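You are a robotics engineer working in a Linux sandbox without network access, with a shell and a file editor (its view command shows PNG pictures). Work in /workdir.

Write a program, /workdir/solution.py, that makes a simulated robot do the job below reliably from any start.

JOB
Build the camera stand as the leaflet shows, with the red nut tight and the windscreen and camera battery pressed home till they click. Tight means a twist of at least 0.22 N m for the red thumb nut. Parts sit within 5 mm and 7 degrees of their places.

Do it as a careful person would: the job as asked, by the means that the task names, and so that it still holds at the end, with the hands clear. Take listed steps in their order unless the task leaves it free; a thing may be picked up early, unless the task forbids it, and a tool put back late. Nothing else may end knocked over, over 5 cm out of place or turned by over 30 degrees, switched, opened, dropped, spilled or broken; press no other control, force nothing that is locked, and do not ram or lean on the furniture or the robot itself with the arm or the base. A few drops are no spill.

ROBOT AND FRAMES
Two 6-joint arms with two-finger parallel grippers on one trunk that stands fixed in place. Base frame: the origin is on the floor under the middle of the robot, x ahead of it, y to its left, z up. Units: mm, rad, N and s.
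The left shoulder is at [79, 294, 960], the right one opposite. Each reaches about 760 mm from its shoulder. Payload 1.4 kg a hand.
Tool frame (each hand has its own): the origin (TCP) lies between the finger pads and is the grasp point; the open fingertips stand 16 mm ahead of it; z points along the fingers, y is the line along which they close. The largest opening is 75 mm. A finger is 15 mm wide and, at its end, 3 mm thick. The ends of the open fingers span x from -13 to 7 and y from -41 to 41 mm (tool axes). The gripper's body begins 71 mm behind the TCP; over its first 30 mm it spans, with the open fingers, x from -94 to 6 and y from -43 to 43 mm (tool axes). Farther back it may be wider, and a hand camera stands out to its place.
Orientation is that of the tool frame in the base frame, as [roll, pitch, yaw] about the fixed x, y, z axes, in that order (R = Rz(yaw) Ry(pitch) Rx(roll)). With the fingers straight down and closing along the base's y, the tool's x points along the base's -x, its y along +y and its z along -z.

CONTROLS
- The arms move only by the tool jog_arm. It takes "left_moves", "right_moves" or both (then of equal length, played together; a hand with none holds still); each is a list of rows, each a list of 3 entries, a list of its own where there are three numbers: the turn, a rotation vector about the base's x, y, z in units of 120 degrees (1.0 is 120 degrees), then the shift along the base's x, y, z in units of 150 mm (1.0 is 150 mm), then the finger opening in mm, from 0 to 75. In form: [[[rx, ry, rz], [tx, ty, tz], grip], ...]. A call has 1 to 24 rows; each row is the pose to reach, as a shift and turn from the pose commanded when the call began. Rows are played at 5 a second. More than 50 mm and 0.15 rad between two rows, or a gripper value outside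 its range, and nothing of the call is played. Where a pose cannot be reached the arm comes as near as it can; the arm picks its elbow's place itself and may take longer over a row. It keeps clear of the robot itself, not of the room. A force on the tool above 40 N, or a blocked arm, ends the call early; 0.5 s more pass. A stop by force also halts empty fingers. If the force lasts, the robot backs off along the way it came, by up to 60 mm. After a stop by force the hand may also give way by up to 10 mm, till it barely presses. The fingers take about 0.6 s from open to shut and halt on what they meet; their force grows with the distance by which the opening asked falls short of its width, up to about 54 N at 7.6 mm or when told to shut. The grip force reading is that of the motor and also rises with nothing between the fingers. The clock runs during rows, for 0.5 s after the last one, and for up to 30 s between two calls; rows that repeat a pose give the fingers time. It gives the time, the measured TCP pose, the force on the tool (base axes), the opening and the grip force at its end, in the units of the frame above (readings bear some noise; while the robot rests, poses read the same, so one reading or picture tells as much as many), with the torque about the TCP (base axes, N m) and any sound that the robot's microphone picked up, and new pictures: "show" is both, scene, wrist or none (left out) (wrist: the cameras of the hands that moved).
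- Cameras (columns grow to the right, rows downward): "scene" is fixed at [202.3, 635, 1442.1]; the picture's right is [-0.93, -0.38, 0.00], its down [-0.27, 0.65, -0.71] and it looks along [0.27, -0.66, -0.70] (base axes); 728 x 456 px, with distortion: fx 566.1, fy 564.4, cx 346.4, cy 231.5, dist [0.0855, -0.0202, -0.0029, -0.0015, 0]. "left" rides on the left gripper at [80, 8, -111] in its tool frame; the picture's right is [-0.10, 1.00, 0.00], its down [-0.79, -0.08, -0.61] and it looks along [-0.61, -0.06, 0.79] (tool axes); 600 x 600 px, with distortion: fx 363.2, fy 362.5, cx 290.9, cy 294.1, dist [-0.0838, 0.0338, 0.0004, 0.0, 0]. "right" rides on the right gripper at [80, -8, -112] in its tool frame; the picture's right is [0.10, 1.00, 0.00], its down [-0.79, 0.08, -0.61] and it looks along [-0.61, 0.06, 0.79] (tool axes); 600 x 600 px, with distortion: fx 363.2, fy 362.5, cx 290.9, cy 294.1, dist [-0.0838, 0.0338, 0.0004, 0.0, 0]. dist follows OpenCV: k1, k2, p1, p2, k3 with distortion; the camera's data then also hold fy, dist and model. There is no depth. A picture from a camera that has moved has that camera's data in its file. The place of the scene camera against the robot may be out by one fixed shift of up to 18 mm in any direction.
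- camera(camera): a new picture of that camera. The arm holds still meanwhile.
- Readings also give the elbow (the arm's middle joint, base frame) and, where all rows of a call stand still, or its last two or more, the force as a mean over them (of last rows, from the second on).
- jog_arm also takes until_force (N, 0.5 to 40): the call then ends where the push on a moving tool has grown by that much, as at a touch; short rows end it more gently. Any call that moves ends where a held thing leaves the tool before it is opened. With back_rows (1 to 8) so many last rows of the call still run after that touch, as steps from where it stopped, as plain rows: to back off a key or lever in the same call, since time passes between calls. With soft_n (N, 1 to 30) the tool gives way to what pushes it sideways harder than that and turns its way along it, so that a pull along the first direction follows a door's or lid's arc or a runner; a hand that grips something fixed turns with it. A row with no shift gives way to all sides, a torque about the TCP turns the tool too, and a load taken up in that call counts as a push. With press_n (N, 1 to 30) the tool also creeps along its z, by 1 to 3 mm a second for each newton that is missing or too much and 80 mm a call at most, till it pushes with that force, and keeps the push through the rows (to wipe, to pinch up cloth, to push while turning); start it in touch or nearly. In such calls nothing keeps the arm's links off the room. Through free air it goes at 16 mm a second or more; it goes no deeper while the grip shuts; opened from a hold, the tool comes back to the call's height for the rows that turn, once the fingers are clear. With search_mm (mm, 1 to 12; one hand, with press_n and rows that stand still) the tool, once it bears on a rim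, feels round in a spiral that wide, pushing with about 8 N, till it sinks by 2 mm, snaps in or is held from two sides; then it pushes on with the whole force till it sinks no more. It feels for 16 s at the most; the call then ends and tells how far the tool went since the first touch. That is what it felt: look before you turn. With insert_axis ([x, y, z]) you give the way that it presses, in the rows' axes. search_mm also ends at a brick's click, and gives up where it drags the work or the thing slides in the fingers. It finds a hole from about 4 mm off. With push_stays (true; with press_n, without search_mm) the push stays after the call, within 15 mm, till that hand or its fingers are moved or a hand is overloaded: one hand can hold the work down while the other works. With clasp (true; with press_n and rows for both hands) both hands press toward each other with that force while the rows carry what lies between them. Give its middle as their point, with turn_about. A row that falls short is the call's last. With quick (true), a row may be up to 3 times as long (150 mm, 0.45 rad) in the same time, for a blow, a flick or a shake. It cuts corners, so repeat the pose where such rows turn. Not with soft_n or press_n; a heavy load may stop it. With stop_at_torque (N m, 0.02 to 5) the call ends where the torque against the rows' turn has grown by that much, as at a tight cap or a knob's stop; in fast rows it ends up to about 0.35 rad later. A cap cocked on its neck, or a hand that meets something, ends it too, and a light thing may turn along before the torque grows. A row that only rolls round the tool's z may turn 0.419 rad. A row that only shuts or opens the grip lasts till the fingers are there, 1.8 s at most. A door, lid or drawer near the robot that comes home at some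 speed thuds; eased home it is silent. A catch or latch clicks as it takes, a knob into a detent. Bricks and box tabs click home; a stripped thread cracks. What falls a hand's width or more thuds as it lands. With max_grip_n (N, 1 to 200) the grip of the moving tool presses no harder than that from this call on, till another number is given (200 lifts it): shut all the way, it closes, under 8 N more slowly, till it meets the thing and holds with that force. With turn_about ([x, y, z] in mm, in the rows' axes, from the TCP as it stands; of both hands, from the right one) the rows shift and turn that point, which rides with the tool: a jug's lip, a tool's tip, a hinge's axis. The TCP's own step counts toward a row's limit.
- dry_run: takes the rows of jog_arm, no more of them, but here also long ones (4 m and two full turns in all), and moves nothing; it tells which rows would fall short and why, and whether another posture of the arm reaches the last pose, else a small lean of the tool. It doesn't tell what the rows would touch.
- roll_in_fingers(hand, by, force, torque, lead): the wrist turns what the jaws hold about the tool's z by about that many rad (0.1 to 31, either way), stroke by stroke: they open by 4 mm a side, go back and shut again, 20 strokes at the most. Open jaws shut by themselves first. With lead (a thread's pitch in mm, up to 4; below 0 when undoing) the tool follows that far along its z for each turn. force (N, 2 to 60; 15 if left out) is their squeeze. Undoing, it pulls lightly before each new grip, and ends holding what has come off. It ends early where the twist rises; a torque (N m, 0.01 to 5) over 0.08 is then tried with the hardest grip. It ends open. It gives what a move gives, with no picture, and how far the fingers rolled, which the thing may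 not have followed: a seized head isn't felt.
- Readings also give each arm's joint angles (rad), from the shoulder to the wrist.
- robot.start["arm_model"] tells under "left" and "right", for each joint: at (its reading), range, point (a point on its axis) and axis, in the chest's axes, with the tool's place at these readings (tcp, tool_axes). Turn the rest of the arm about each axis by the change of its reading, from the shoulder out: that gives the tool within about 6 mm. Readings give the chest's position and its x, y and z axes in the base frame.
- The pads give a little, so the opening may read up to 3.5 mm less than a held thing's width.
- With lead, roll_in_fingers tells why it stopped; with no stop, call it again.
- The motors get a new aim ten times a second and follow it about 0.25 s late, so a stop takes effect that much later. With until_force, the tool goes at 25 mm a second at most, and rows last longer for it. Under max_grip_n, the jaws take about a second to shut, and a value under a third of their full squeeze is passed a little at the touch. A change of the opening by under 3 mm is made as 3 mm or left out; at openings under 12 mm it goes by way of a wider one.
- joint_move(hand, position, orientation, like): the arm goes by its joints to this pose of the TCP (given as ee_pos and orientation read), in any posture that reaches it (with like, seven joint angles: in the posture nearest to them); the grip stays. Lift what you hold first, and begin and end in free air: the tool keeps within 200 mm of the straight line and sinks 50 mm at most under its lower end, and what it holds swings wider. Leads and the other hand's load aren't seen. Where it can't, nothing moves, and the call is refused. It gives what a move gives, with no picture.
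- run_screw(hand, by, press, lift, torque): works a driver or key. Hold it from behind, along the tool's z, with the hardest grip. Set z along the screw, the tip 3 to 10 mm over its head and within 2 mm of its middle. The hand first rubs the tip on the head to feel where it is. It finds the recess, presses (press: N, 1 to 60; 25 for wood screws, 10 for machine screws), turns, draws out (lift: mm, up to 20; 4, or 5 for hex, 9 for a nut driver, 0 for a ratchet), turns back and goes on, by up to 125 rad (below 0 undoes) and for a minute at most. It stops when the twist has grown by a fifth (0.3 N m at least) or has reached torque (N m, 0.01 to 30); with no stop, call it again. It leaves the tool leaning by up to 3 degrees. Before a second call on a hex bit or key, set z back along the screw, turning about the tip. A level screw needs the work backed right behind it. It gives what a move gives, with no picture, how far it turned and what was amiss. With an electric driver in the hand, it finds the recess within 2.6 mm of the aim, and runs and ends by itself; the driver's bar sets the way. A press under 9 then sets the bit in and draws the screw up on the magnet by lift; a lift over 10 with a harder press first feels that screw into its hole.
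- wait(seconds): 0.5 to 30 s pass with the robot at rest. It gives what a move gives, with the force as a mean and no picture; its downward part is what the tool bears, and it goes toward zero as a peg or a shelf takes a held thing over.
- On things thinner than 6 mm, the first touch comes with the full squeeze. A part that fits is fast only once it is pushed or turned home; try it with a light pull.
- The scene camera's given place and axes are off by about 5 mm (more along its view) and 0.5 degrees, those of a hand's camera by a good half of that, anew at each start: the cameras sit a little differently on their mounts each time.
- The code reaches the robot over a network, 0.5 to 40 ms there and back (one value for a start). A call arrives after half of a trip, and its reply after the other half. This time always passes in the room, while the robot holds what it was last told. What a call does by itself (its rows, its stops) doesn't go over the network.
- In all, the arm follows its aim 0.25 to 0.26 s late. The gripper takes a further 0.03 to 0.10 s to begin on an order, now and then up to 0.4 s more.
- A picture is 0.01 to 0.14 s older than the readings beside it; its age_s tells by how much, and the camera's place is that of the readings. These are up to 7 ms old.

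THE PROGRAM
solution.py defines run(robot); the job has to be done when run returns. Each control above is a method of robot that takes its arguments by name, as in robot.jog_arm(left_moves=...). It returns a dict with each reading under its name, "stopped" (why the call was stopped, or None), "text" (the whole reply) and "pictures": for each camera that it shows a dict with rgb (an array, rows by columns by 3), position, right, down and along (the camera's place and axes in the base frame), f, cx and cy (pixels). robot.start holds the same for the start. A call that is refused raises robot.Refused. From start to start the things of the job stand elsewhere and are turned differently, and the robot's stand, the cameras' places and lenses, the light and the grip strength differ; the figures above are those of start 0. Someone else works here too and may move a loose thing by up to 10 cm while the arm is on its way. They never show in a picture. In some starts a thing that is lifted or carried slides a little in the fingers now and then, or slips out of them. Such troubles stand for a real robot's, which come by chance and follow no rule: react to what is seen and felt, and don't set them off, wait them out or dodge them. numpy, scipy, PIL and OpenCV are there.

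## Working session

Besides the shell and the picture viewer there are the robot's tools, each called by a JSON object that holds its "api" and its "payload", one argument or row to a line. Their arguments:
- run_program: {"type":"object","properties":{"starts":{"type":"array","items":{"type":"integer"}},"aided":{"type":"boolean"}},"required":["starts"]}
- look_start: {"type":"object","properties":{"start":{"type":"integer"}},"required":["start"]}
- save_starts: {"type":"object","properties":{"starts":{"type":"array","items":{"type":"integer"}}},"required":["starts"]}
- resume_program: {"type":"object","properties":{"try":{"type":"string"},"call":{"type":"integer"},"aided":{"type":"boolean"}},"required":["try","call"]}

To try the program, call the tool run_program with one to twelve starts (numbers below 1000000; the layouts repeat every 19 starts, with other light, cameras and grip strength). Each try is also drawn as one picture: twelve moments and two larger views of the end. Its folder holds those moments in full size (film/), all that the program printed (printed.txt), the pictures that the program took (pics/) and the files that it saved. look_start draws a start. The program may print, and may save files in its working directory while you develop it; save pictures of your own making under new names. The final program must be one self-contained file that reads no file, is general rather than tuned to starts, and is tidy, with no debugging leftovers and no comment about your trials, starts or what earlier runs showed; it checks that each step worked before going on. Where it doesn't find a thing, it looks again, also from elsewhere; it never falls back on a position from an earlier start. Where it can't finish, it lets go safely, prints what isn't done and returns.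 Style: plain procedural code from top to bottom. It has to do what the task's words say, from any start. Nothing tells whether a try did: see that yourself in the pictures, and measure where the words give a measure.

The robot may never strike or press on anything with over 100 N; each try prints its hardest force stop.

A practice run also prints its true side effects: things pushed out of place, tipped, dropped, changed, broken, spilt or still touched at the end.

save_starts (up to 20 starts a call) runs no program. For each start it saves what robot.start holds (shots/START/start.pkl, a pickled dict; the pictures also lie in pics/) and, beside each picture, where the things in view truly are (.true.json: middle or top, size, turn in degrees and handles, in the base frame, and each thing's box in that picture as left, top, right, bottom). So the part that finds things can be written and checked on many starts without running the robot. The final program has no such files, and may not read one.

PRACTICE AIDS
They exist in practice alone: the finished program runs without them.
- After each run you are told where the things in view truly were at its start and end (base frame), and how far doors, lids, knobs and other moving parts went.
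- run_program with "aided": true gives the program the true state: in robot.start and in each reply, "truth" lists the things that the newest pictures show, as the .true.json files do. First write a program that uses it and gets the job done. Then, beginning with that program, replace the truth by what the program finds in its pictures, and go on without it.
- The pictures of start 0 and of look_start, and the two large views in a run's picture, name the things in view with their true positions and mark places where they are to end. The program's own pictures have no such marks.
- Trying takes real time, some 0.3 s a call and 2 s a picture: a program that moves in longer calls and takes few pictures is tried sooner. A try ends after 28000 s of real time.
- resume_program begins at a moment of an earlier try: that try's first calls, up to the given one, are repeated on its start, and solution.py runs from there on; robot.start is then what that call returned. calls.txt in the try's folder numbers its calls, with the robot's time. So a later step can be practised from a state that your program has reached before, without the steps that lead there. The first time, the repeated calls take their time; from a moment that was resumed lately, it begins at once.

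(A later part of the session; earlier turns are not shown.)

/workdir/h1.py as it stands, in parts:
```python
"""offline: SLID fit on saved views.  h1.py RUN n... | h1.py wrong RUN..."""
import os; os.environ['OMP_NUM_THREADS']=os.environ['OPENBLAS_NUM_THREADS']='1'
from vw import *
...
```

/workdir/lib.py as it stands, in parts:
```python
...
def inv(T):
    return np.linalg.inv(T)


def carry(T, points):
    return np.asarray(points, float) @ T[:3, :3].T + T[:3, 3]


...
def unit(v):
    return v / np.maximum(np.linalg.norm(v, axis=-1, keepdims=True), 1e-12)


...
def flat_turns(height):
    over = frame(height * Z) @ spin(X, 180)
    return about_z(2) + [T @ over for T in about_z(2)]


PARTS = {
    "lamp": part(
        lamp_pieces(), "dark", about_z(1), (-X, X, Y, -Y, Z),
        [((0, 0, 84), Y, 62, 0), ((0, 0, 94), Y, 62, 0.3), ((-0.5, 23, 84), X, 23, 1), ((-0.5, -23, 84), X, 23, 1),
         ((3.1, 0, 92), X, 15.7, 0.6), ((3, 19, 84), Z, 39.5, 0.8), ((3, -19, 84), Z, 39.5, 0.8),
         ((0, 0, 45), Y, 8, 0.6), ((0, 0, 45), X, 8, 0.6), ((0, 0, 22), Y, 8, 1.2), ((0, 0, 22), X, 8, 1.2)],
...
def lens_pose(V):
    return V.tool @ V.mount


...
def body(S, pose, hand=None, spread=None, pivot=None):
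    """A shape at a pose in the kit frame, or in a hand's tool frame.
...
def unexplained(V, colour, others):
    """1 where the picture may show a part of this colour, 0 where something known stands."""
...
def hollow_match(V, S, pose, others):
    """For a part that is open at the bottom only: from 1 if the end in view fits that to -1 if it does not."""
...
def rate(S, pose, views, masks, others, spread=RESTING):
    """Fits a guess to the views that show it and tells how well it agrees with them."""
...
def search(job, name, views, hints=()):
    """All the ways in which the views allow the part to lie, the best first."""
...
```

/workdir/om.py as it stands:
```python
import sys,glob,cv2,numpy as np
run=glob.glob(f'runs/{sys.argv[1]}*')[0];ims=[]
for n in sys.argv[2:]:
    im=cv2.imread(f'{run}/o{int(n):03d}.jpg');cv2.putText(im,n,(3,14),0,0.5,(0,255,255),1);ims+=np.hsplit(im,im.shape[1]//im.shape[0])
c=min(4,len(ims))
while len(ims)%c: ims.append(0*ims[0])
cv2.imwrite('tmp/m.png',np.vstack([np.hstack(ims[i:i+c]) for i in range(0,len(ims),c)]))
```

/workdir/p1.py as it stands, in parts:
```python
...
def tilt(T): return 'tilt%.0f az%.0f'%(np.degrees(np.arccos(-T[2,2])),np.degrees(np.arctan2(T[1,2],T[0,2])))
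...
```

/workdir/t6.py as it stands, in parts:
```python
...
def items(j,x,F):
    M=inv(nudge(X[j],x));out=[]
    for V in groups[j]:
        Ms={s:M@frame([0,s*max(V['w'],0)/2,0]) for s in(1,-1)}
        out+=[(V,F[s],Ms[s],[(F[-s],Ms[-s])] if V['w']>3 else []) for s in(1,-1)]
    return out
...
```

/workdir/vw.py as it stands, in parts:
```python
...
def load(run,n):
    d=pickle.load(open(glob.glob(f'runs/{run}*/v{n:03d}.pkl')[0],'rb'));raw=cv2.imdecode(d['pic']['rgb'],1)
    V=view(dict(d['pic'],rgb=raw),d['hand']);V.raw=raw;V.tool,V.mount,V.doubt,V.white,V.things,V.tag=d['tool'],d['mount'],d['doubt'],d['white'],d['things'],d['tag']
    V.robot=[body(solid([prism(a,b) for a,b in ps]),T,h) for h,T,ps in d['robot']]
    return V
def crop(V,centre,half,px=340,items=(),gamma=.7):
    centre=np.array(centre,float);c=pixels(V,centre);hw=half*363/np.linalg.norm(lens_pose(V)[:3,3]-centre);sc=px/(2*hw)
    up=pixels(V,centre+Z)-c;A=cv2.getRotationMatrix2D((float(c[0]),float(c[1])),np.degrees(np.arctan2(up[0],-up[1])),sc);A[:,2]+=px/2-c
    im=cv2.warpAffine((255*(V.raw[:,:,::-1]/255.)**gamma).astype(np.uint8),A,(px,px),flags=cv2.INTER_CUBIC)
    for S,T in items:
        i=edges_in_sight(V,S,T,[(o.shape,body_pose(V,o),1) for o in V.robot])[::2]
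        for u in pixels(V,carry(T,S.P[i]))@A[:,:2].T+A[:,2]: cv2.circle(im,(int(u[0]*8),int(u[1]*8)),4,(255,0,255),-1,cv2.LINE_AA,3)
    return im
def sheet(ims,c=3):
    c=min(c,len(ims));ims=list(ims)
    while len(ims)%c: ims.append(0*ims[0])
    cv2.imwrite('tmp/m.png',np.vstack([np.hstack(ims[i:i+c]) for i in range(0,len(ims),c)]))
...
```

View /workdir/runs/043_start90/film.png

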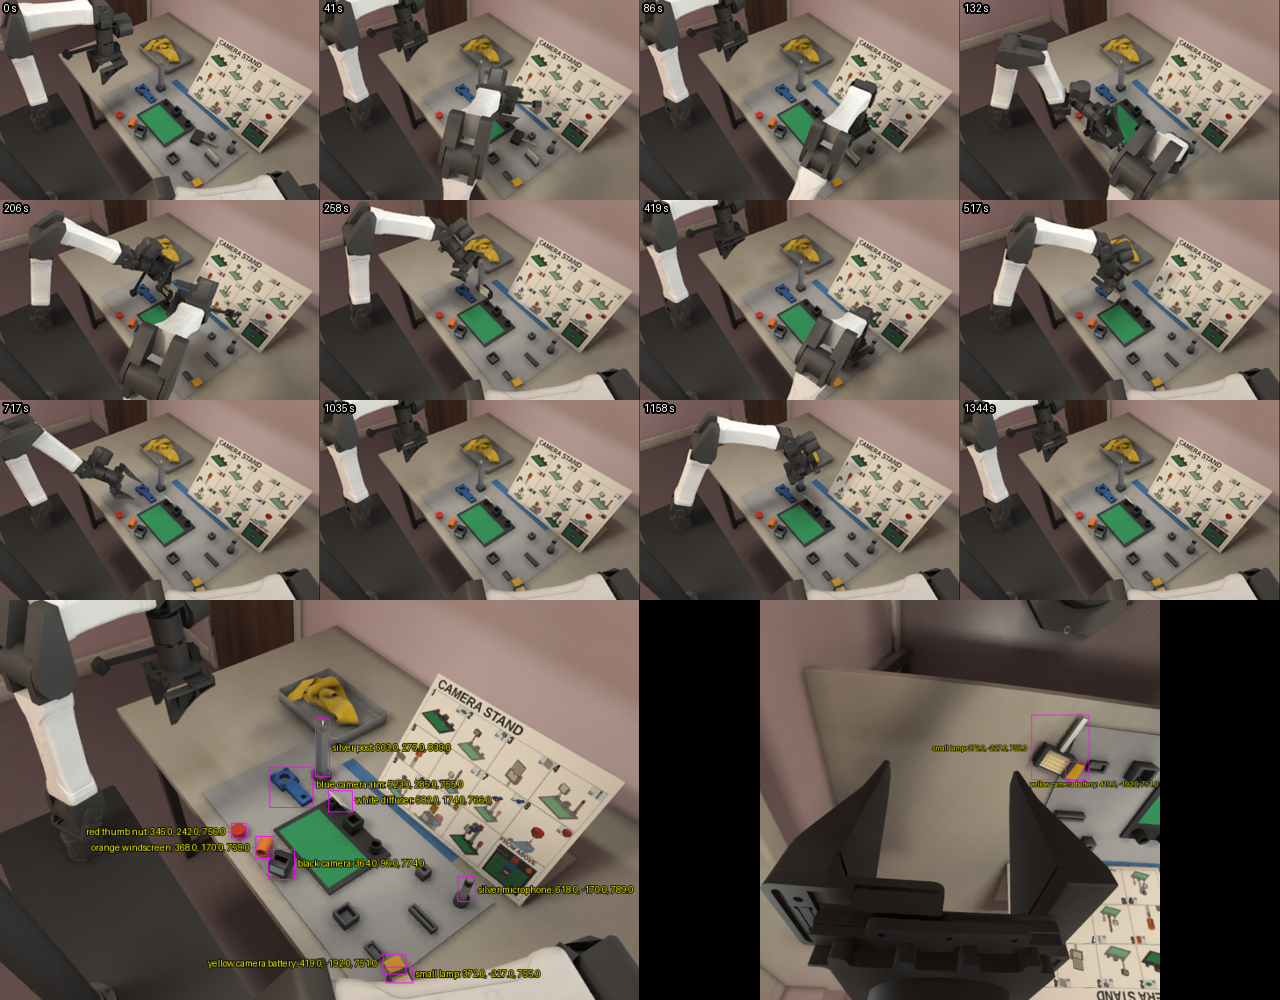

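```bash
cd /workdir && python om.py 043_start90 30 32 34 36 38 40 44 45 46 27 28 43; grep -E "lean|home_in" runs/043_start90/log.txt | awk -F'[][ ]' '$2>=88 && $2<=113' | cut -c1-120
```

```text
[92 212s] home_in 2 (0.2 0.3 -0.8|-0.0 -0.5 0.4)
[95 215s] home_in 1 (0.4 -0.1 -0.1|0.0 -0.1 0.3)
[98 218s] home_in 1 (-0.5 0.3 -0.4|-0.1 0.7 0.1)
[102 221s]   lean 2 tip [ 53.6  77.1 110.2] F [-3.1  1.3  3. ]
[104 228s]   lean 2 tip [ 47.6  76.9 105.8] F [ 0.   1.2 -0.1]
[105 230s]   lean 2 tip [ 48.6  76.5 100.3] F [-1.1  0.8  5. ]
[106 232s]   lean 2 tip [49.6 77.  96.9] F [-2.5  1.   6. ]
[107 233s]   lean 2 tip [50.6 77.8 94.4] F [-4.1  0.6  7.6]
[108 234s]   lean 2 tip [50.7 77.7 92.1] F [-3.8  0.9  8.3]
[109 236s]   lean 4 tip [50.8 78.3 90.2] F [-4.5  0.4  8.7]
```

View /workdir/tmp/m.png

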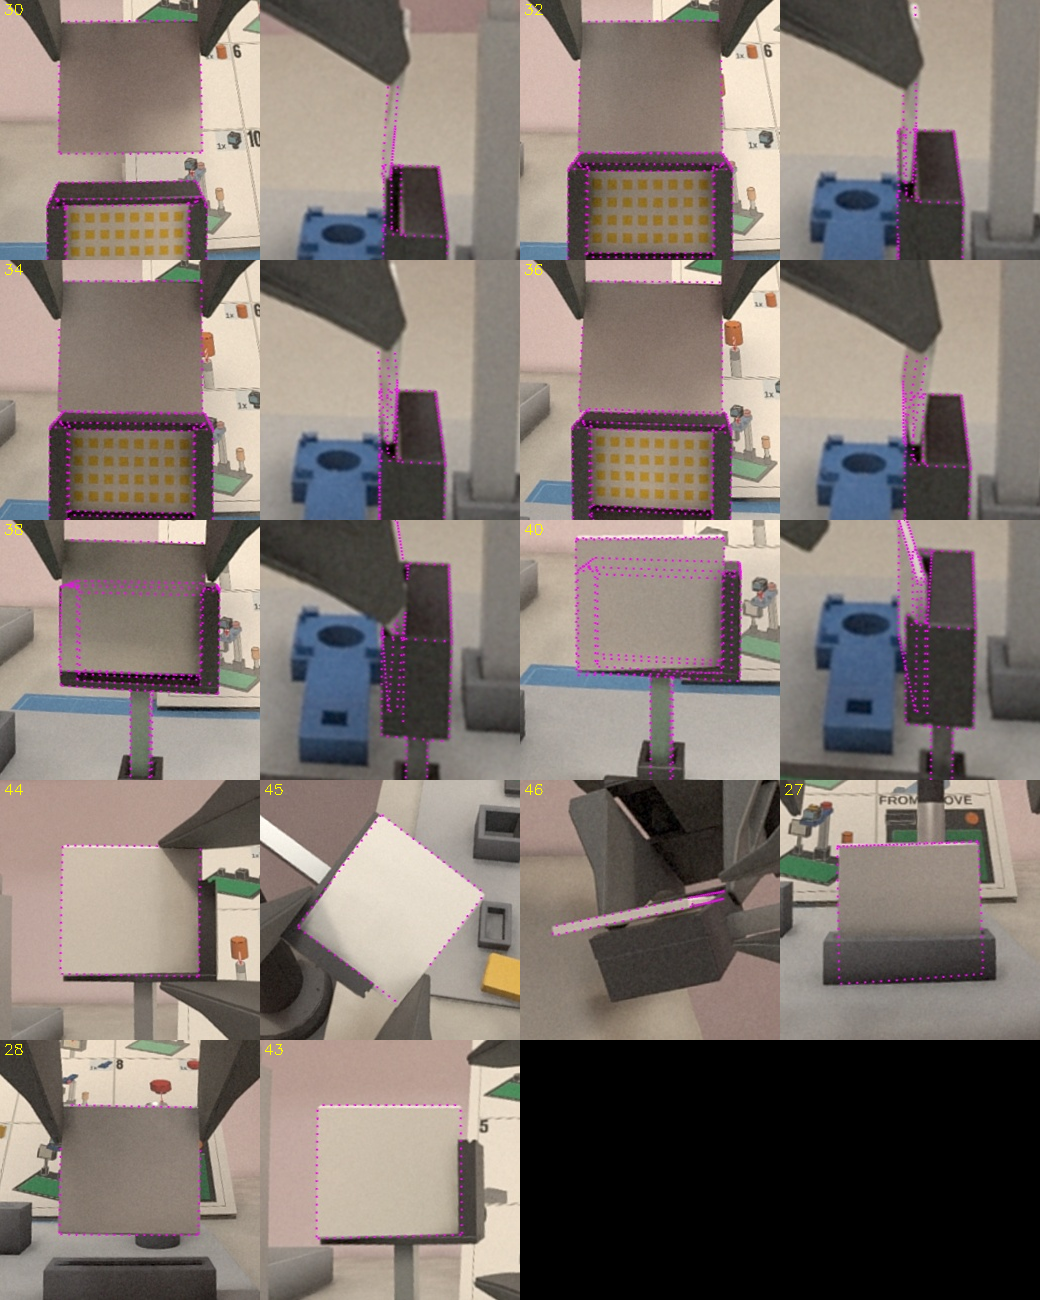

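```bash
cd /workdir && cat > ms.py <<'E'
"""ms.py PART RUN... : misfit sequences per insertion"""
import sys,glob,re
part=sys.argv[1]
for run in sys.argv[2:]:
    for d in sorted(glob.glob(f'runs/{run}*/log.txt')):
        cur=None;out='';w=''
        for l in open(d):
            m=re.search(r'take (\w+) (\w)\w+ w([\d.]+)',l)
            if m and m[1]==part: w=m[2]+m[3][:-2]
            m=re.search(r'put_in (\w+) .*tilt(\d+) az(\S+)',l)
            if m:
                cur=m[1]
                if cur==part: out+=f' [{w} t{m[2]} a{m[3]}]'
            if cur!=part: continue
            m=re.search(r'misfit (\S+) \((\S+) (\S+) (\S+)\|(\S+) (\S+) (\S+)\)',l)
            if m: out+=' %s%.1f,%.1f/%.0f,%.0f'%('=' if m[1]=='0' else '',float(m[2]),float(m[3]),float(m[6]),float(m[7]))
            if ' shake ' in l: out+=' S'
            m=re.search(r'sink (\d+) reached (\S+)',l)
            if m: out+=f' v{m[1]}'
            if 'TROUBLE' in l: out+=' T!'
            if 'DONE' in l: cur=None
        print(d.split('/')[1].replace('_start',':'),out[:230])
E
python ms.py diffuser 029 033 035 037 042 043
```

```text
029:23  [r3 t59 a90] 1.0,1.4/1,-0 -0.3,0.4/0,0 v3 =-1.2,0.5/1,-0
029:24  [r55 t50 a1] 0.7,-1.7/-0,-1 -0.8,0.2/3,0 0.3,-0.3/-2,-1 0.1,0.5/-1,-1 v4 =0.1,-0.1/1,-1
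029:26  [l55 t51 a-1] 3.9,0.2/-7,-1 -0.3,1.5/-0,1 -0.6,0.1/0,-0 v3 =-2.7,0.6/4,0
029:28  [l55 t48 a-1] -5.2,-1.1/14,0 -0.8,1.0/3,-0 -0.5,-0.1/-0,-0 v3 =0.4,0.2/-1,0
029:30  [r55 t56 a-1] 2.8,-0.4/-5,-2 -0.0,0.4/-1,-0 v3 =-4.1,0.7/5,-2
029:31  [r3 t45 a90] 1.7,1.4/1,-4 0.3,1.4/0,0 -0.3,0.4/0,-0 S S v8 -1.2,-1.0/0,1 0.4,-0.4/0,0 S S v8 -0.1,0.3/-0,-0 0.5,1.6/-0,0 0.8,0.9/-0,-0 S S v8 T! [r3 t46 a88] 1.8,0.4/-0,-1 0.4,-0.2/0,-0 S v9 =0.7,-0.9/1,-1
029:32  [r55 t44 a-0] 2.5,-0.8/-1,-0 -0.9,-0.0/1,-0 -0.1,-0.9/-1,-0 v3 =-1.2,-0.7/0,-0
029:33  [l55 t54 a2] 4.4,-0.9/-10,2 0.1,0.0/-0,0 v3 =-5.8,0.4/10,0
029:34  [r3 t62 a90] 1.7,0.1/0,-0 -0.7,0.1/1,0 v3 =-2.2,0.5/2,-0
029:35  [r55 t54 a-2] 2.9,-0.1/-6,-1 -0.4,0.2/-2,1 S S v8 -1.0,0.1/-0,-0 0.8,-0.5/-0,0 -0.6,-0.3/1,-0 v3 =-4.1,0.0/6,-0
029:36  [r55 t50 a-1] 2.7,-0.2/1,-2 -1.2,0.8/-0,-1 -0.5,-0.6/-0,-0 -0.7,-0.2/0,-1 S S v7 -4.8,0.8/1,-1 -2.0,0.5/-0,0 -0.2,0.8/-0,0 -0.5,-0.1/0,-0 S S v7 -2.8,-1.1/0,-1 -0.0,0.1/0,-0 -0.5,-0.1/0,0 0.8,0.4/-0,0 S S v7 T! [r55 t49 a-4] -1.4
029:37  [r55 t52 a0] 1.5,0.8/-4,-2 1.1,0.7/-2,1 -0.2,-1.3/-0,0 0.2,-0.5/-2,-0 S S v8 -0.0,0.0/4,1 1.2,0.8/-2,-1 -0.6,-0.3/1,-0 v4 =-4.1,-0.5/7,-1
033:38  [r55 t54 a-2] 4.5,1.4/-8,-0 -1.5,-0.8/-2,-0 -0.5,0.7/1,-1 v3 =-5.0,-0.5/8,-2
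033:39  [r55 t53 a-0] 3.6,-0.5/-6,-0 -0.3,1.1/-1,-1 -1.7,0.1/3,-0 1.1,-0.2/-2,0 v4 =-4.0,-0.5/3,-1
033:40  [l55 t53 a-3] 4.6,1.8/-8,-0 1.0,0.3/0,-1 -0.9,0.1/0,-0 v3 =-1.6,0.3/1,-1
033:41  [l3 t41 a-86] -0.5,-1.2/0,-1 -0.6,-0.6/0,-2 0.1,0.5/-0,-0 v3 =-0.8,0.2/-1,-1
033:42  [r3 t61 a90] 1.8,1.6/-1,-0 -0.6,-0.5/0,-0 v4 =-2.7,0.5/2,0
033:43  [r55 t40 a-0] 2.1,-0.2/-3,-0 0.1,0.8/-0,-1 v7 =-1.6,0.4/1,0
033:44  [l55 t54 a-1] 2.7,-0.6/-7,-0 -0.2,1.1/0,0 -0.8,-0.4/-0,0 v3 =-4.2,-0.2/6,1
033:45  [l55 t52 a0] 2.6,0.1/-8,1 -0.4,-0.6/0,1 v3 =-4.2,-0.1/6,1
033:46  [l55 t52 a1] 4.6,-0.2/-10,1 -0.5,-1.0/-2,2 -0.5,0.4/1,1 v3 =2.3,1.0/-4,-0
033:47  [l55 t49 a-0] 0.2,0.6/-2,-1 -0.7,0.6/3,0 0.6,0.4/-0,0 v4 =-2.1,0.1/1,1
033:48  [l55 t44 a-0] 1.7,0.9/-3,-1 0.1,-0.1/-0,0 v3 =-1.4,0.6/0,1
033:49  [r3 t62 a90] 0.2,0.2/1,-1 -0.3,1.8/-0,0 -0.5,0.2/0,0 v4 =-1.8,0.5/2,-0
035:50  [r3 t44 a90] 2.4,2.1/0,-1 -0.1,-0.4/0,0 v4 =-1.8,0.1/0,1
035:51  [r55 t44 a-1] 2.0,-0.9/-1,-1 0.2,0.9/-0,-0 -0.4,0.4/0,-0 v7 =-1.0,-0.1/1,-0
035:52  [l55 t57 a2] 2.9,-0.1/-3,0 -0.3,0.9/0,0 -0.9,-0.4/-0,0 v3 =-3.9,0.1/4,1
035:53  [r3 t61 a89] 1.2,0.7/0,-1 -0.6,1.3/0,-0 -0.8,-0.7/0,0 v3 =-1.8,-0.5/2,-0
035:54  [r55 t43 a0] 3.9,1.3/-3,-0 -0.9,-0.0/-0,-1 -1.1,-0.2/1,-0 v3 =-1.8,-0.6/2,-1
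035:55  [r55 t44 a-4] 1.3,1.7/1,-0 -0.6,-0.5/-0,-1 v3 =-1.7,-0.7/0,-1
035:56  [r55 t53 a-0] 3.6,0.4/-7,-1 -0.7,0.3/-0,-1 v4 =-1.4,0.4/4,-1
035:57  [r55 t55 a-1] 2.8,-1.8/-6,1 -1.2,0.4/1,-1 -0.3,0.0/0,0 v3 =-3.3,-0.1/4,0
035:58  [r55 t53 a-1] 3.9,0.2/-5,-1 -1.8,0.3/3,-0 0.2,0.5/0,-0 v8 =-2.8,0.1/1,-1
035:59  [l55 t53 a-1] 4.9,-0.4/-7,0 -0.1,-0.2/0,0 v3 =-3.5,0.6/5,0
035:60  [l3 t44 a-89] -0.4,-1.0/1,3 -0.6,-0.2/0,-0 S v10 =-1.5,0.1/1,1
035:61  [r3 t58 a90] 1.3,1.0/0,-1 -0.5,-0.6/0,0 v4 =-2.7,0.7/2,0
037:62  [r55 t45 a0] -0.8,-0.4/-1,-1 0.7,1.1/-0,-0 0.5,0.9/-0,1 v4 =-1.7,0.3/0,-0 T! T!
037:63  [l55 t51 a1] 2.9,-0.7/-8,0 -0.7,-0.0/-0,0 v3 =-3.9,0.2/4,1
037:64  [l55 t53 a0] 3.2,0.4/-8,-0 -0.4,0.1/0,1 v3 =-4.9,0.5/7,1
037:65  [l55 t53 a-0] 3.7,-2.6/-8,-1 0.7,1.0/0,0 -0.5,-0.4/-2,-0 v3 =-5.9,-0.3/3,1
037:66  [l55 t48 a-1] 0.9,0.7/1,0 0.2,0.6/1,1 v3 =-1.7,0.1/1,0
037:67  [r55 t52 a-0] 4.0,1.3/-7,1 -0.9,-0.5/0,0 0.2,-0.1/-1,-0 v3 =-1.2,-0.7/-2,-0
037:68  [r3 t57 a90] 0.9,-3.0/1,-0 -0.5,0.8/-0,-0 1.2,-0.5/-0,-0 -0.1,0.0/-0,0 v3 =-2.2,-0.4/2,-0
037:69  [r3 t58 a90] 1.1,-1.0/0,-2 0.5,-0.2/0,0 v4 =-2.0,0.4/1,-1
037:70  [r55 t53 a-3] 2.9,-0.7/-5,-0 -0.4,0.6/-0,-1 v3 =-1.4,0.4/-0,-1
037:71  [l55 t53 a-0] 3.0,-0.6/-7,1 0.1,-0.8/-0,-0 v3 =-0.5,0.0/-1,2
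037:72  [r3 t58 a90] 1.9,-1.3/1,-3 -0.0,-0.1/0,-0 v4 =-1.1,-1.1/2,-1
037:73  [r55 t42 a-1] 0.5,-1.6/-1,0 -0.5,-0.2/-0,0 v3 =-3.1,0.0/1,-0
042:86  [r55 t53 a-1] 4.1,-0.9/-6,-1 -1.2,-0.1/-2,-1 0.4,-0.8/-0,0 v4 =-5.2,0.0/5,-1
042:87  [r3 t61 a91] 3.3,1.7/1,-4 -0.9,0.9/-0,-0 -0.6,0.8/-0,1 S S v8 0.7,0.4/-1,-1 -0.2,0.1/0,-0 S v7 =-1.5,1.4/1,-2
042:88  [r3 t59 a90] 0.1,1.6/-0,-0 0.6,-1.4/0,-2 0.3,-0.3/-0,-0 v3 =-1.8,0.8/0,-0
042:89  [r55 t44 a-2] 1.9,-0.2/-1,-2 -1.1,-0.3/1,-0 0.0,0.5/-0,0 v4 =-1.9,0.1/1,1
043:90  [l55 t54 a0] 1.8,0.5/-4,2 -0.8,0.2/0,2 -0.9,-0.1/4,2 3.0,0.0/-8,-1 S v11 =2.4,-4.3/-3,-5 T! T! [l55 t30 a-1] 2.3,0.1/-3,0 -0.1,-0.4/-0,-1 v4 =-7.1,0.7/-10,1 T! [l55 t75 a-2] -0.5,1.6/-1,-1 1.8,0.0/-2,-1 -0.1,-0.2/-0,1 v3 =-4.0,0.
043:91  [r3 t58 a90] 0.6,-1.5/0,-0 -0.3,-0.6/0,-0 v3 =-1.9,-0.0/2,-0
043:92  [r55 t45 a-0] 3.0,0.8/-2,0 -1.8,0.4/2,-1 0.0,0.5/-0,-0 v4 =-1.7,-0.4/1,-1
043:93  [r55 t40 a-1] 3.2,-0.6/-3,-2 -0.6,0.4/-1,-1 v4 =-1.9,-0.2/2,-2
```

```bash
cd /workdir && cat > ms2.py <<'E'
import sys,glob,re,collections
from lib import *
D=collections.defaultdict(list);L=collections.defaultdict(list)
for run in sys.argv[1:]:
    for d in sorted(glob.glob(f'runs/{run}*/log.txt')):
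        cur=None;last=None
        for l in open(d):
            m=re.search(r'put_in (\w+)',l)
            if m and 'TROUBLE' not in l: cur=m[1]
            m=re.search(r'misfit (\S+) \((\S+) (\S+) (\S+)\|(\S+) (\S+) (\S+)\)',l)
            if m:
                s=np.array([float(x) for x in m.groups()[1:]]);tag=d.split('/')[1].replace('_start',':')
                if m[1]=='0':
                    mid=s[:3]+np.cross(np.radians(s[3:]),[0,0,PARTS[cur].depth*.7]);D[cur].append((round(float(np.hypot(*mid[:2])),1),round(float(mid[1]),1),round(float(np.linalg.norm(s[3:]))),tag))
                else: last=max(np.hypot(*s[:2]),abs(s[2])/4,np.linalg.norm(s[3:])/2),tag
            if ' sink ' in l: L[cur].append((round(float(last[0]),1),last[1]))
for n in D: print(n,len(D[n]),sorted(D[n])[::-1][:5]);print('    last line-up',sorted(L[n])[::-1][:5])
E
python ms2.py 029 033 035 037 042 043
```

```text
lamp 56 [(1.8, -1.8, 2, '035:52'), (1.7, -1.2, 1, '042:89'), (1.6, 0.9, 1, '043:92'), (1.6, -0.6, 0, '035:60'), (1.5, -1.0, 1, '033:41')]
    last line-up [(0.9, '035:57'), (0.9, '035:55'), (0.9, '033:40'), (0.8, '042:87'), (0.8, '037:69')]
diffuser 59 [(11.9, 0.7, 11, '043:90'), (4.5, -0.0, 3, '037:65'), (3.9, -3.8, 6, '043:90'), (3.0, -0.3, 5, '042:86'), (2.9, -0.5, 3, '033:39')]
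    last line-up [(4.8, '029:36'), (4.1, '043:90'), (3.7, '029:36'), (3.7, '029:36'), (3.6, '029:36')]
microphone 55 [(2.4, -2.3, 4, '035:57'), (2.2, -0.6, 5, '037:66'), (2.1, -1.5, 2, '043:93'), (2.1, -2.0, 3, '035:53'), (2.0, -1.3, 4, '035:55')]
    last line-up [(3.3, '033:48'), (1.1, '033:47'), (1.1, '033:42'), (0.9, '029:31'), (0.8, '043:91')]
windscreen 55 [(2.9, -1.6, 3, '033:46'), (2.2, -1.1, 4, '033:39'), (1.6, -0.5, 1, '043:91'), (1.5, -0.9, 2, '037:71'), (1.2, 0.7, 1, '033:40')]
    last line-up [(1.2, '035:51'), (0.9, '042:87'), (0.9, '035:55'), (0.9, '033:41'), (0.9, '029:31')]
post 55 [(4.5, -0.6, 3, '033:49'), (2.3, 2.1, 7, '037:71'), (2.2, -0.3, 6, '035:56'), (1.6, 1.6, 3, '029:28'), (1.6, 1.3, 6, '029:32')]
    last line-up [(1.2, '033:45'), (1.1, '033:41'), (0.9, '029:36'), (0.8, '037:63'), (0.8, '035:51')]
arm 55 [(1.4, -1.4, 2, '029:30'), (1.2, 1.1, 2, '035:54'), (1.2, 1.0, 2, '042:87'), (1.2, -1.1, 1, '035:52'), (1.1, 0.6, 1, '033:39')]
    last line-up [(1.0, '029:26'), (0.9, '033:46'), (0.8, '033:49'), (0.8, '033:44'), (0.8, '033:41')]
nut 55 [(1.1, -0.8, 0, '035:55'), (1.0, -0.6, 0, '029:36'), (1.0, -0.8, 1, '035:59'), (0.9, -0.8, 1, '035:53'), (0.8, 0.7, 0, '037:72')]
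    last line-up [(0.9, '043:91'), (0.9, '037:67'), (0.9, '035:61'), (0.9, '035:55'), (0.9, '029:35')]
camera 55 [(2.8, -2.7, 2, '035:57'), (2.0, -2.0, 2, '029:32'), (1.7, 0.1, 1, '042:86'), (1.7, -0.4, 2, '037:65'), (1.7, -1.6, 6, '033:41')]
    last line-up [(5.8, '033:41'), (3.0, '029:23'), (2.3, '037:66'), (1.0, '037:62'), (0.9, '033:38')]
battery 29 [(3.9, 3.6, 4, '042:87'), (3.0, 0.7, 6, '029:35'), (2.8, 0.4, 7, '035:56'), (2.0, 0.7, 5, '033:38'), (1.9, 0.4, 4, '033:42')]
    last line-up [(5.0, '033:46'), (2.0, '029:30'), (1.6, '042:87'), (1.4, '035:57'), (1.2, '033:40')]
```

```bash
cd /workdir && cat > ms3.py <<'E'
import sys,glob,re,collections
for run in sys.argv[1:]:
    for d in sorted(glob.glob(f'runs/{run}*/log.txt')):
        cur=None;seq=[];first=None
        for l in open(d):
            m=re.search(r'put_in (\w+)',l)
            if m and 'TROUBLE' not in l: cur=m[1]
            if 'misfit' in l: seq=[];first=None
            m=re.search(r'lean (\d+) tip \[\s*(\S+)\s+(\S+)\s+(\S+?)\s*\] F \[.* (\S+?)\s*\]',l)
            if m:
                p=[float(x) for x in m.groups()[1:4]];first=first or p;seq.append('%.0f,%.0f,%.0f(%.0f)'%(p[0]-first[0],p[1]-first[1],p[2]-first[2],float(m[5])))
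            if ' shake ' in l: seq.append('S')
            m=re.search(r'sink (\d+) reached (\S+)',l)
            if m and ('S' in seq or cur=='diffuser' and seq): print(d.split('/')[1].replace('_start',':'),cur[:4],' '.join(seq)[:150],'->',m[2])
E
python ms3.py 029 033 035 037 042 043
```

```text
029:30 batt 0,0,0(2) S -2,-0,-4(1) -0,0,-6(6) 0,1,-6(6) -0,1,-7(6) -0,1,-7(7) -0,1,-8(10) -1,0,-10(14) -1,1,-11(15) -1,1,-12(18) -2,-1,-19(18) -3,-1,-19(19) -2,-2 -> -14.7
029:31 diff 0,0,0(0) S -2,-1,-0(0) S -1,-2,0(5) -> 37.0
029:31 diff 0,0,0(9) S -1,-2,-0(5) S -0,-1,-0(6) -> 36.7
029:31 diff 0,0,0(5) S -1,-3,-0(5) S -1,-4,-1(4) -> 37.0
029:31 diff 0,0,0(3) S -2,-5,-4(0) -3,-4,-11(0) -3,-4,-16(0) -3,-5,-19(2) -> 12.8
029:35 diff 0,0,0(3) S -1,-0,-0(1) S -0,-0,0(2) -> 36.3
029:35 batt 0,0,0(3) S -2,-0,-4(-1) -1,-0,-7(5) -0,-0,-8(6) -2,-0,-13(5) -0,-0,-15(7) -0,-0,-15(7) -0,-0,-16(8) -1,-0,-17(9) -2,-0,-19(10) -> -5.5
029:36 diff 0,0,0(1) S 3,1,-0(-1) S 4,-2,1(-1) -> 57.4
029:36 diff 0,0,0(0) S 2,3,1(-2) S 2,1,2(1) -> 58.0
029:36 diff 0,0,0(-0) S 3,3,3(-1) S 3,1,2(-1) -> 55.2
029:36 diff 0,0,0(2) S 0,-1,0(-1) S 2,-1,3(0) -> 58.5
029:36 diff 0,0,0(0) S 2,0,1(-2) S 1,-2,-1(-1) -> 59.7
029:36 diff 0,0,0(0) S 0,1,2(-1) S 0,-1,2(1) -> 57.5
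029:37 diff 0,0,0(3) S 0,-1,-0(1) S 1,-1,-0(2) -> 36.5
033:39 wind 0,0,0(3) S -4,-1,-7(0) -3,-1,-12(3) -2,-0,-14(5) -1,-0,-15(5) -1,-0,-17(6) -> 2.2
033:40 batt 0,0,0(3) S -0,-1,-4(-2) 0,0,-6(4) 0,1,-7(5) -0,-1,-13(3) 0,1,-14(7) 0,0,-16(9) -0,1,-17(8) -0,0,-18(11) -> -5.5
033:41 wind 0,0,0(5) S -1,-1,0(2) S -0,0,-0(2) -> 24.8
033:41 wind 0,0,0(4) S -1,-1,-0(2) S -1,0,-0(3) -> 24.6
033:41 wind 0,0,0(5) S -0,-0,-0(2) S 0,-0,0(2) -> 25.2
033:41 wind 0,0,0(5) S -0,-0,0(2) S -1,1,-0(3) -> 25.7
033:41 wind 0,0,0(5) S -0,0,-0(1) S -1,0,-1(3) -> 25.6
033:41 wind 0,0,0(5) S -0,-1,-1(3) S 1,-0,-0(-1) -> 26.2
033:43 diff 0,0,0(1) -> 11.3
033:43 batt 0,0,0(6) S -6,-1,-6(-0) -4,-2,-6(6) -4,-2,-7(6) -5,-3,-14(4) -4,-2,-15(11) -5,-2,-16(11) -6,-3,-19(11) -6,-3,-19(11) -6,-3,-20(14) -> -6.9
033:46 wind 0,0,0(3) S -3,-1,-8(-0) -2,-1,-15(3) -1,-0,-18(5) -> 2.0
033:47 post 0,0,0(2) S -1,2,0(-2) S -1,0,1(-1) -> 36.3
035:51 lamp 0,0,0(1) S -1,1,-1(-0) -0,0,-2(3) -0,0,-7(0) -1,0,-11(2) -1,0,-15(1) -1,-0,-20(2) -> 1.2
035:51 diff 0,0,0(1) -3,-2,-1(0) -3,-1,-9(-2) -4,-1,-16(2) -> 14.2
035:51 wind 0,0,0(5) S -1,1,-0(2) S -1,0,-0(2) -> 24.8
035:51 wind 0,0,0(6) S -0,-1,-0(4) S -1,-1,0(1) -> 25.1
035:51 wind 0,0,0(5) S -1,-0,-1(5) S -1,-0,-0(1) -> 25.2
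035:51 wind 0,0,0(4) S -1,-1,-0(1) S -1,-0,-0(2) -> 24.9
035:51 wind 0,0,0(5) S -1,-0,-1(2) S -1,0,-1(2) -> 24.8
035:51 wind 0,0,0(4) S -2,0,-1(3) S -1,-0,-1(6) -> 24.8
035:57 batt 0,0,0(6) S -2,-0,-1(4) S -2,-0,-1(2) -> 22.9
035:57 batt 0,0,0(5) S -3,3,0(5) S -4,2,0(4) -> 19.2
035:57 batt 0,0,0(5) S -3,1,-0(4) S -2,2,-0(4) -> 19.1
035:57 batt 0,0,0(3) S -3,1,-0(6) S -3,1,-0(2) -> 18.7
035:57 batt 0,0,0(3) S -2,1,-0(5) S -2,1,0(4) -> 19.0
035:57 batt 0,0,0(6) S -2,0,-0(4) S -2,1,-0(1) -> 18.6
035:57 batt 0,0,0(4) S -3,2,-1(-1) S -2,1,-0(1) -> 18.9
035:57 batt 0,0,0(3) S 0,-0,-0(0) S 0,0,-0(0) -> 19.4
035:57 batt 0,0,0(4) S 0,1,-0(3) S -1,1,-0(3) -> 19.1
035:57 batt 0,0,0(4) S 0,2,-0(1) S -0,1,-0(0) -> 18.9
035:58 diff 0,0,0(5) -0,-0,-2(3) -> 9.5
035:59 batt 0,0,0(3) S -2,-1,-5(0) -0,-0,-7(6) 0,-0,-7(6) -2,-1,-13(4) -0,-0,-14(7) -0,0,-15(8) -0,0,-16(10) -1,-1,-18(11) -2,-1,-20(12) -> -6.7
035:60 diff 0,0,0(5) S -1,4,-3(-1) -1,4,-7(2) -1,4,-12(2) -1,4,-16(2) -1,5,-20(2) -> 11.3
037:66 batt 0,0,0(3) S -1,0,-2(3) 0,-1,-5(5) 1,-2,-5(5) 0,-2,-7(4) -1,-1,-12(4) 1,-1,-13(10) 1,-1,-14(8) -0,-2,-16(12) -2,-1,-17(12) -2,-1,-21(12) -2,-1,-21(11) - -> -10.1
037:67 batt 0,0,0(3) S -1,-2,-4(-1) 0,-1,-6(6) -1,-2,-13(5) 1,-2,-14(8) 0,-1,-15(7) 0,-2,-16(8) -0,-2,-18(12) -1,-3,-20(12) -1,-3,-20(12) -> -5.9
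042:87 diff 0,0,0(2) S -0,-1,-0(4) S -1,-2,-1(2) -> 35.8
042:87 diff 0,0,0(4) S -3,-5,-9(-0) -3,-4,-17(2) -> 12.2
043:90 diff 0,0,0(3) S -6,-0,-4(-0) -5,-1,-10(5) -4,-0,-13(6) -3,1,-16(8) -3,1,-18(8) -3,1,-20(9) -> 4.8
043:92 arm 0,0,0(2) S -1,1,-2(2) 0,0,-2(4) 0,0,-3(5) -1,0,-8(6) -> 2.9
```

```bash
cd /workdir && for r in 033_start41 035_start51; do grep -E "make_sure windscreen|take windscreen|put_in windscreen|TROUBLE|adopt windscreen|DONE windscreen" runs/$r/log.txt | cut -c1-190; awk '/put_in windscreen/{p=1} p&&/^\[[0-9]+ [0-9]+s\] o[0-9]+/{print $3; n++; if(n==2) exit}' runs/$r/log.txt; done; grep -h "make_sure windscreen" runs/0{29,33,35,37,42,43}*/log.txt | sed 's/.*make_sure windscreen//' | grep -v '^ \[\]' | cut -c1-70 | paste - - | head -40
```

```text
[19 46s]   adopt windscreen [-155.   -41.    15.1] up [-1.  0.  0.] 0.98 0.73 358 [537, 537]
[152 308s] make_sure windscreen [0, 0] [-1.0, 1.0] calls 3 changed True
[153 322s] take windscreen right w30.0 slant[0. 0. 0.]0 p[-147.9  -51.9   22.4] tilt16 az123 grasp [-7.4  0.  32. ] [ 1.   0.  -0.3]
[160 333s] put_in windscreen p[ 59.6 -85.  105.2] tilt75 az75
[207 422s] TROUBLE mount:2379 mount:2229 bring_home:2133 put_in:2012 Trouble('the windscreen does not enter its seat')
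[211 425s] put_in windscreen p[ 50.8 -76.1 103.2] tilt83 az0
[265 528s] TROUBLE mount:2379 mount:2229 bring_home:2133 put_in:2012 Trouble('the windscreen does not enter its seat')
[278 556s]   adopt windscreen [-121.   -28.2   15.2] up [-1.  0.  0.] 0.89 0.81 142 [210]
[280 562s]   adopt windscreen [-121.   -28.4   15. ] up [-1.  0.  0.] 0.92 0.77 284 [393]
[282 564s] make_sure windscreen [0, 0] [-1.0, 1.0, -1.0, 1.0] calls 2 changed True
[283 575s] take windscreen right w30.0 slant[0. 0. 0.]0 p[-114.8  -28.4   21.7] tilt30 az0 grasp [ 6.7  0.  12.9] [-0.9  0.  -0.5]
[291 591s] put_in windscreen p[ 54.4 -71.8  78.8] tilt56 az-29
[322 650s] DONE windscreen offset 3.0 mm 0.2 deg
[494 1114s] TROUBLE mount:2379 mount:2229 bring_home:2134 regrasp:1880 set_down:1831 travel:960 play:2301 play:829 Trouble('the camera slipped out of the left hand')
o051
o053
[17 56s]   adopt windscreen [ -29.8 -141.    15. ] up [-1.  0. -0.] 0.96 0.80 610 [1051, 1050]
[137 296s] make_sure windscreen [0, 0] [0.4, -0.4, -1.0, 1.0] calls 5 changed True
[137 296s] take windscreen right w30.0 slant[0. 0. 0.]0 p[ -31.6 -134.2   26.8] tilt21 az-58 grasp [12.3  0.  25.3] [-1.   0.  -0.3]
[145 318s] put_in windscreen p[ 56.9 -85.2  96.5] tilt75 az60
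[194 409s] TROUBLE mount:2388 mount:2238 bring_home:2140 put_in:2020 Trouble('the windscreen does not enter its seat')
[198 412s] put_in windscreen p[ 51.8 -76.5  96. ] tilt76 az0
[257 521s] TROUBLE mount:2388 mount:2238 bring_home:2140 put_in:2020 Trouble('the windscreen does not enter its seat')
[269 545s]   adopt windscreen [-50.4  18.3  22.3] up [-1.  -0.3  0. ] 0.97 0.83 150 [231]
[271 548s]   adopt windscreen [-50.4  18.3  22.7] up [-1.  -0.3  0. ] 0.93 0.83 296 [421]
[273 552s] make_sure windscreen [0, 0] [0.4, -0.4, -1.0, 1.0, -1.0, 1.0] calls 2 changed True
[273 552s] take windscreen right w30.0 slant[0. 0. 0.]0 p[-50.7  11.2  29. ] tilt32 az88 grasp [-6.7  0.  25.8] [ 0.9  0.  -0.5]
[281 582s] put_in windscreen p[ 62.  -82.5  96.9] tilt60 az90
[320 655s] DONE windscreen offset 1.4 mm 0.8 deg
o052
o054
 [0, 0] [1.0, -1.0] calls 3 changed False	 [0, 0] [-1.0, 1.0] calls 3 changed True
 [0, 0] [1.0, -1.0] calls 3 changed False	 [0, 0] [-1.0, 1.0] calls 4 changed True
 [0, 0] [-1.0, 1.0] calls 3 changed True	 [0, 0] [-1.0, 1.0] calls 3 changed True
 [0, 0] [-0.9, 0.9] calls 2 changed True	 [0, 0] [1.0, -1.0] calls 3 changed False
 [0, 0] [-1.0, 1.0] calls 3 changed True	 [0, 0] [0.5, -0.5, 1.0, -1.0] calls 6 changed False
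 [0, 0] [-1.0, 1.0] calls 4 changed True	 [0, 0] [-1.0, 1.0] calls 3 changed True
 [0, 0] [-1.0, 1.0] calls 4 changed True	 [0, 0] [-1.0, 1.0] calls 4 changed True
 [0, 0] [1.0, -1.0] calls 3 changed False	 [0, 0] [-1.0, 1.0] calls 3 changed True
 [0, 0] [-1.0, 1.0, -1.0, 1.0] calls 2 changed True	 [0, 0] [1.0, -1.0] calls 4 changed False
 [0, 0] [1.0, -1.0] calls 4 changed False	 [0, 0] [1.0, -1.0] calls 4 changed False
 [0, 0] [1.0, -1.0] calls 4 changed False	 [0, 0] [1.0, -1.0] calls 4 changed False
 [0, 0] [1.0, -1.0] calls 4 changed False	 [0, 0] [1.0, -1.0] calls 2 changed False
 [0, 0] [0.7, -0.7] calls 3 changed False	 [0, 0] [-1.0, 1.0] calls 4 changed True
 [0, 0] [0.4, -0.4, -1.0, 1.0] calls 5 changed True	 [0, 0] [0.4, -0.4, -1.0, 1.0, -1.0, 1.0] calls 2 changed True
 [0, 0] [1.0, -1.0] calls 4 changed False	 [0, 0] [-1.0, 1.0] calls 3 changed True
 [0, 0] [-1.0, 1.0] calls 3 changed True	 [0, 0] [1.0, -1.0] calls 3 changed False
 [0, 0] [-1.0, 1.0] calls 3 changed True	 [0, 0] [-1.0, 1.0] calls 3 changed True
 [0, 0] [-1.0, 1.0] calls 3 changed True	 [0, 0] [-1.0, 1.0] calls 3 changed True
 [0, 0] [-1.0, 1.0] calls 4 changed True	 [0, 0] [1.0, -1.0] calls 3 changed False
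 [0, 0] [1.0, -1.0] calls 4 changed False	 [0, 0] [-1.0, 1.0] calls 3 changed True
 [0, 0] [1.0, -1.0] calls 3 changed False	 [0, 0] [-1.0, 1.0] calls 4 changed True
 [0, 0] [-1.0, 1.0] calls 4 changed True	 [0, 0] [1.0, -1.0] calls 3 changed False
 [0, 0] [1.0, -1.0] calls 3 changed False	 [0, 0] [1.0, -1.0] calls 3 changed False
 [0, 0] [1.0, -1.0] calls 3 changed False	 [0, 0] [-1.0, 1.0] calls 4 changed True
 [0, 0] [-1.0, 1.0] calls 3 changed True	 [0, 0] [-1.0, 1.0] calls 3 changed True
 [0, 0] [-1.0, 1.0] calls 3 changed True	 [0, 0] [1.0, -1.0] calls 3 changed False
 [0, 0] [1.0, -1.0] calls 3 changed False	 [0, 0] [1.0, -1.0] calls 3 changed False
 [0, 0] [-1.0, 1.0] calls 3 changed True	 [0, 0] [-1.0, 1.0, 1.0, -1.0] calls 2 changed False
 [0, 0] [1.0, -1.0] calls 3 changed False	 [0, 0] [1.0, -1.0, 1.0, -1.0] calls 2 changed False
 [0, 0] [1.0, -1.0] calls 3 changed False	 [0, 0] [1.0, -1.0, 1.0, -1.0] calls 3 changed False
```

```bash
cd /workdir && awk '/put_in windscreen/{p=1} p{print; n++; if(n==26) exit}' runs/035_start51/log.txt | cut -c1-220; python - <<'E'
from vw import *
ims=[]
for run,ns in (('035_start51',(51,52,55,56)),('033_start41',(50,51,54,55))):
    for n in ns:
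        V=load(run,n);T=V.things['windscreen'][2];ims.append(crop(V,carry(T,[0,0,5]),38,260))
sheet(ims,4)
E
```

```text
[145 318s] put_in windscreen p[ 56.9 -85.2  96.5] tilt75 az60
[150 329s] o052 r kit0.84 (-0.1 1.2 1.0|-0.0 -0.1 0.2) l kit0.87 (-0.2 -0.3 0.0|0.1 -0.2 -0.1) microphone 0.88/317 (-0.1 -0.1 -0.0|-0.1 0.1 0.2) windscreen 0.87/226 (0.1 -0.0 -0.2|-0.3 -0.0 -0.1)
[150 329s] misfit 28 (-0.7 -1.2 -16.1|0.8 0.1 0.0) F [-0.6  0.1  1.8]
[152 334s] home_in 2 (0.3 0.2 -1.3|0.1 -0.1 0.0)
[154 334s] o054 r kit0.83 (0.0 0.0 0.5|0.0 0.0 0.0) l kit0.87 (-0.5 -0.4 -0.2|0.0 -0.0 -0.1) microphone 0.94/307 (-0.1 -0.1 -0.0|-0.0 0.1 0.2) windscreen 0.85/222 (0.0 -0.1 -0.0|-0.3 -0.0 -0.2)
[154 334s] misfit 28 (-0.1 0.4 -1.7|-0.1 0.5 0.0) F [-1.2 -0.5  2.7]
[156 338s]   lean 2 tip [ 64.9 -75.6  94.8] F [-0.9 -0.7  5. ]
[157 339s] shake 2 slack (-3.7 -1.6 -10.0|-0.4 2.6 -0.8) F [2.8 0.6 1.9]
[158 345s]   lean 2 tip [ 63.5 -75.   94.5] F [-0.4 -0.1  2.4]
[159 346s] shake 3.5 slack (-3.7 -1.5 -9.8|-0.5 3.0 -1.0) F [-0.3 -0.1  2.7]
[160 351s]   lean 2 tip [ 64.  -75.2  94.5] F [ 3.3 -0.1  2. ]
[162 353s] sink 8 reached 24.8 (2.4 -0.5 25.5|1.0 -2.1 0.8) F [-0.2  0.4  3.1]
[165 355s] o056 r kit0.86 (0.3 -1.5 -0.9|-0.0 0.1 -0.2) l kit0.86 (-0.7 -0.7 -0.2|-0.0 0.0 -0.1) microphone 0.93/327 (0.0 -0.1 -0.0|-0.1 -0.0 0.1) windscreen 0.88/222 (0.0 -0.0 -0.1|-0.1 -0.0 -0.1)
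[165 355s] misfit 28 (2.0 -0.1 -6.0|0.4 -0.9 0.0) F [ 1.7 -0.7 -3. ]
[168 362s] home_in 3 (0.2 0.5 0.3|0.2 0.1 0.1)
[170 362s] o058 r kit0.84 (0.0 0.2 0.6|-0.0 -0.0 0.0) l kit0.86 (-0.6 -0.6 -0.2|-0.0 0.0 -0.1) microphone 0.94/292 (-0.0 -0.1 0.0|-0.0 0.0 0.2) windscreen 0.84/213 (0.0 -0.0 -0.0|-0.3 -0.0 -0.1)
[170 362s] misfit 28 (-0.0 0.1 -0.5|0.1 0.5 0.0) F [0.1 0.5 3.3]
[172 366s]   lean 2 tip [ 64.9 -73.7  94.6] F [-1.  -0.6  5.5]
[173 367s] shake 2 slack (-3.0 -2.4 -9.0|-0.7 2.6 -0.8) F [2.2 0.3 0.4]
[174 373s]   lean 2 tip [ 64.4 -74.9  94.3] F [-3.7 -0.6  4.5]
[175 374s] shake 3.5 slack (-4.6 -1.4 -8.5|-0.6 2.3 -0.9) F [-3.4 -0.5  4.1]
[176 379s]   lean 2 tip [ 64.2 -74.8  94.7] F [ 3.3 -1.   0.9]
[178 381s] sink 8 reached 25.1 (1.8 1.4 25.8|0.4 -1.4 0.6) F [-4.8 -0.5  0.7]
[181 383s] o060 r kit0.86 (-0.4 0.7 -0.5|-0.0 0.1 0.1) l kit0.86 (-0.7 -0.8 -0.1|-0.0 0.0 -0.1) microphone 0.93/329 (-0.0 -0.0 -0.0|-0.0 -0.0 0.1) windscreen 0.90/227 (0.0 0.0 -0.1|-0.1 0.0 -0.0)
[181 383s] misfit 28 (1.7 0.8 -6.8|0.3 -0.6 0.0) F [ 4.   0.4 -3. ]
[183 388s] home_in 2 (0.1 -0.7 0.9|0.1 -0.3 -0.0)
```

View /workdir/tmp/m.png

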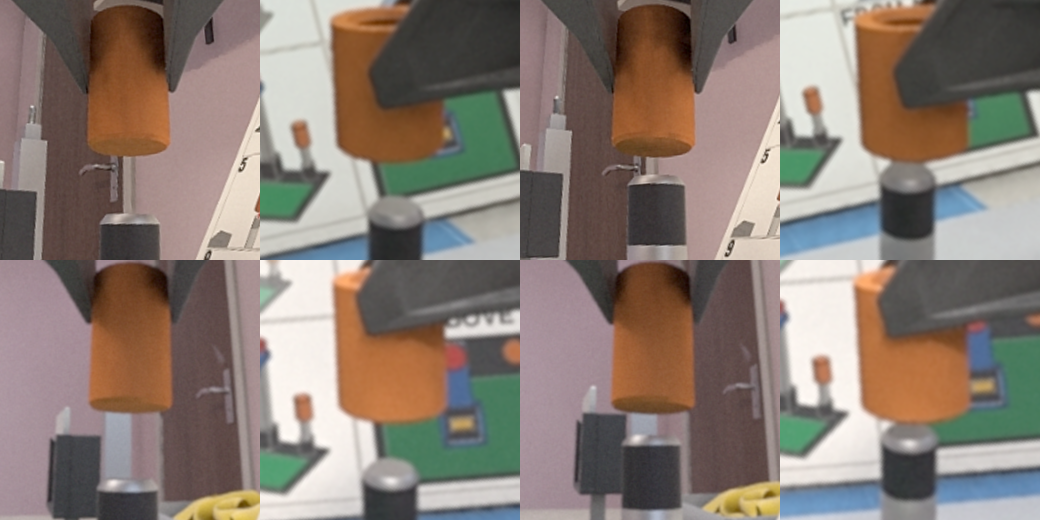

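```bash
cd /workdir && cat > h2.py <<'E'
"""hollow test on all saved make_sure views; truth = whether the first put_in went in"""
import os; os.environ['OMP_NUM_THREADS']=os.environ['OPENBLAS_NUM_THREADS']='1'
from vw import *
import re
S=PARTS['windscreen'];out=[]
for run in sys.argv[1:]:
    for d in sorted(glob.glob(f'runs/{run}*/log.txt')):
        L=open(d).read().split('\n');r=d.split('/')[1]
        for i,l in enumerate(L):
            if 'make_sure windscreen [0, 0]' not in l: continue
            ns=[];j=i-1
            while j>0 and 'adopt' not in L[j] and 'STATE' not in L[j]:
                m=re.search(r'look_at v(\d+)',L[j])
                if m: ns.append(int(m[1]))
                j-=1
            nxt=next((x for x in L[i+1:] if 'TROUBLE' in x or 'DONE' in x),'')
            o=next((int(re.search(r' o(\d+)',x)[1]) for x in L[i+1:] if re.search(r'\] o\d+',x)),None)
            if o is None or ('TROUBLE' in nxt and 'does not enter' not in nxt): continue
            T=load(r,o).things['windscreen'][2]
            if 'TROUBLE' in nxt: T=T@flat_turns(38)[2]
            for n in ns[::-1]:
                V=load(r,n);P=V.things['windscreen'][2]
                if P[:3,2]@T[:3,2]<0: P=P@flat_turns(38)[2]
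                others=[body(PARTS[k],t[2]) for k,t in V.things.items() if k!='windscreen']
                b=rate(S,P,[V],[unexplained(V,S.colour,others)],others)
                facing=unit(carry(inv(b.pose),lens_pose(V)[:3,3])-S.middle)[2];h=hollow_match(V,S,b.pose,others)
                out.append(dict(run=r,n=n,pose=b.pose,facing=facing,h=h,wrong='TROUBLE' in nxt))
pickle.dump(out,open('tmp/hollow.pkl','wb'))
ims=[]
for e in sorted(out,key=lambda e:e['h'])[:12]:
    V=load(e['run'],e['n']);im=crop(V,carry(e['pose'],S.middle),32,200,[(S,e['pose'])]);cv2.putText(im,'%s:%d f%.1f h%.1f'%(e['run'][-2:],e['n'],e['facing'],e['h']),(3,14),0,.45,(0,255,255),1);ims.append(im)
sheet(ims,6);print(len(out),sum(e['facing']>0 for e in out),np.sort([e['h'] for e in out])[:16])
E
python h2.py 029 033 035 037 042 043
```

```text
61 34 [1. 1. 1. 1. 1. 1. 1. 1. 1. 1. 1. 1. 1. 1. 1. 1.]
```

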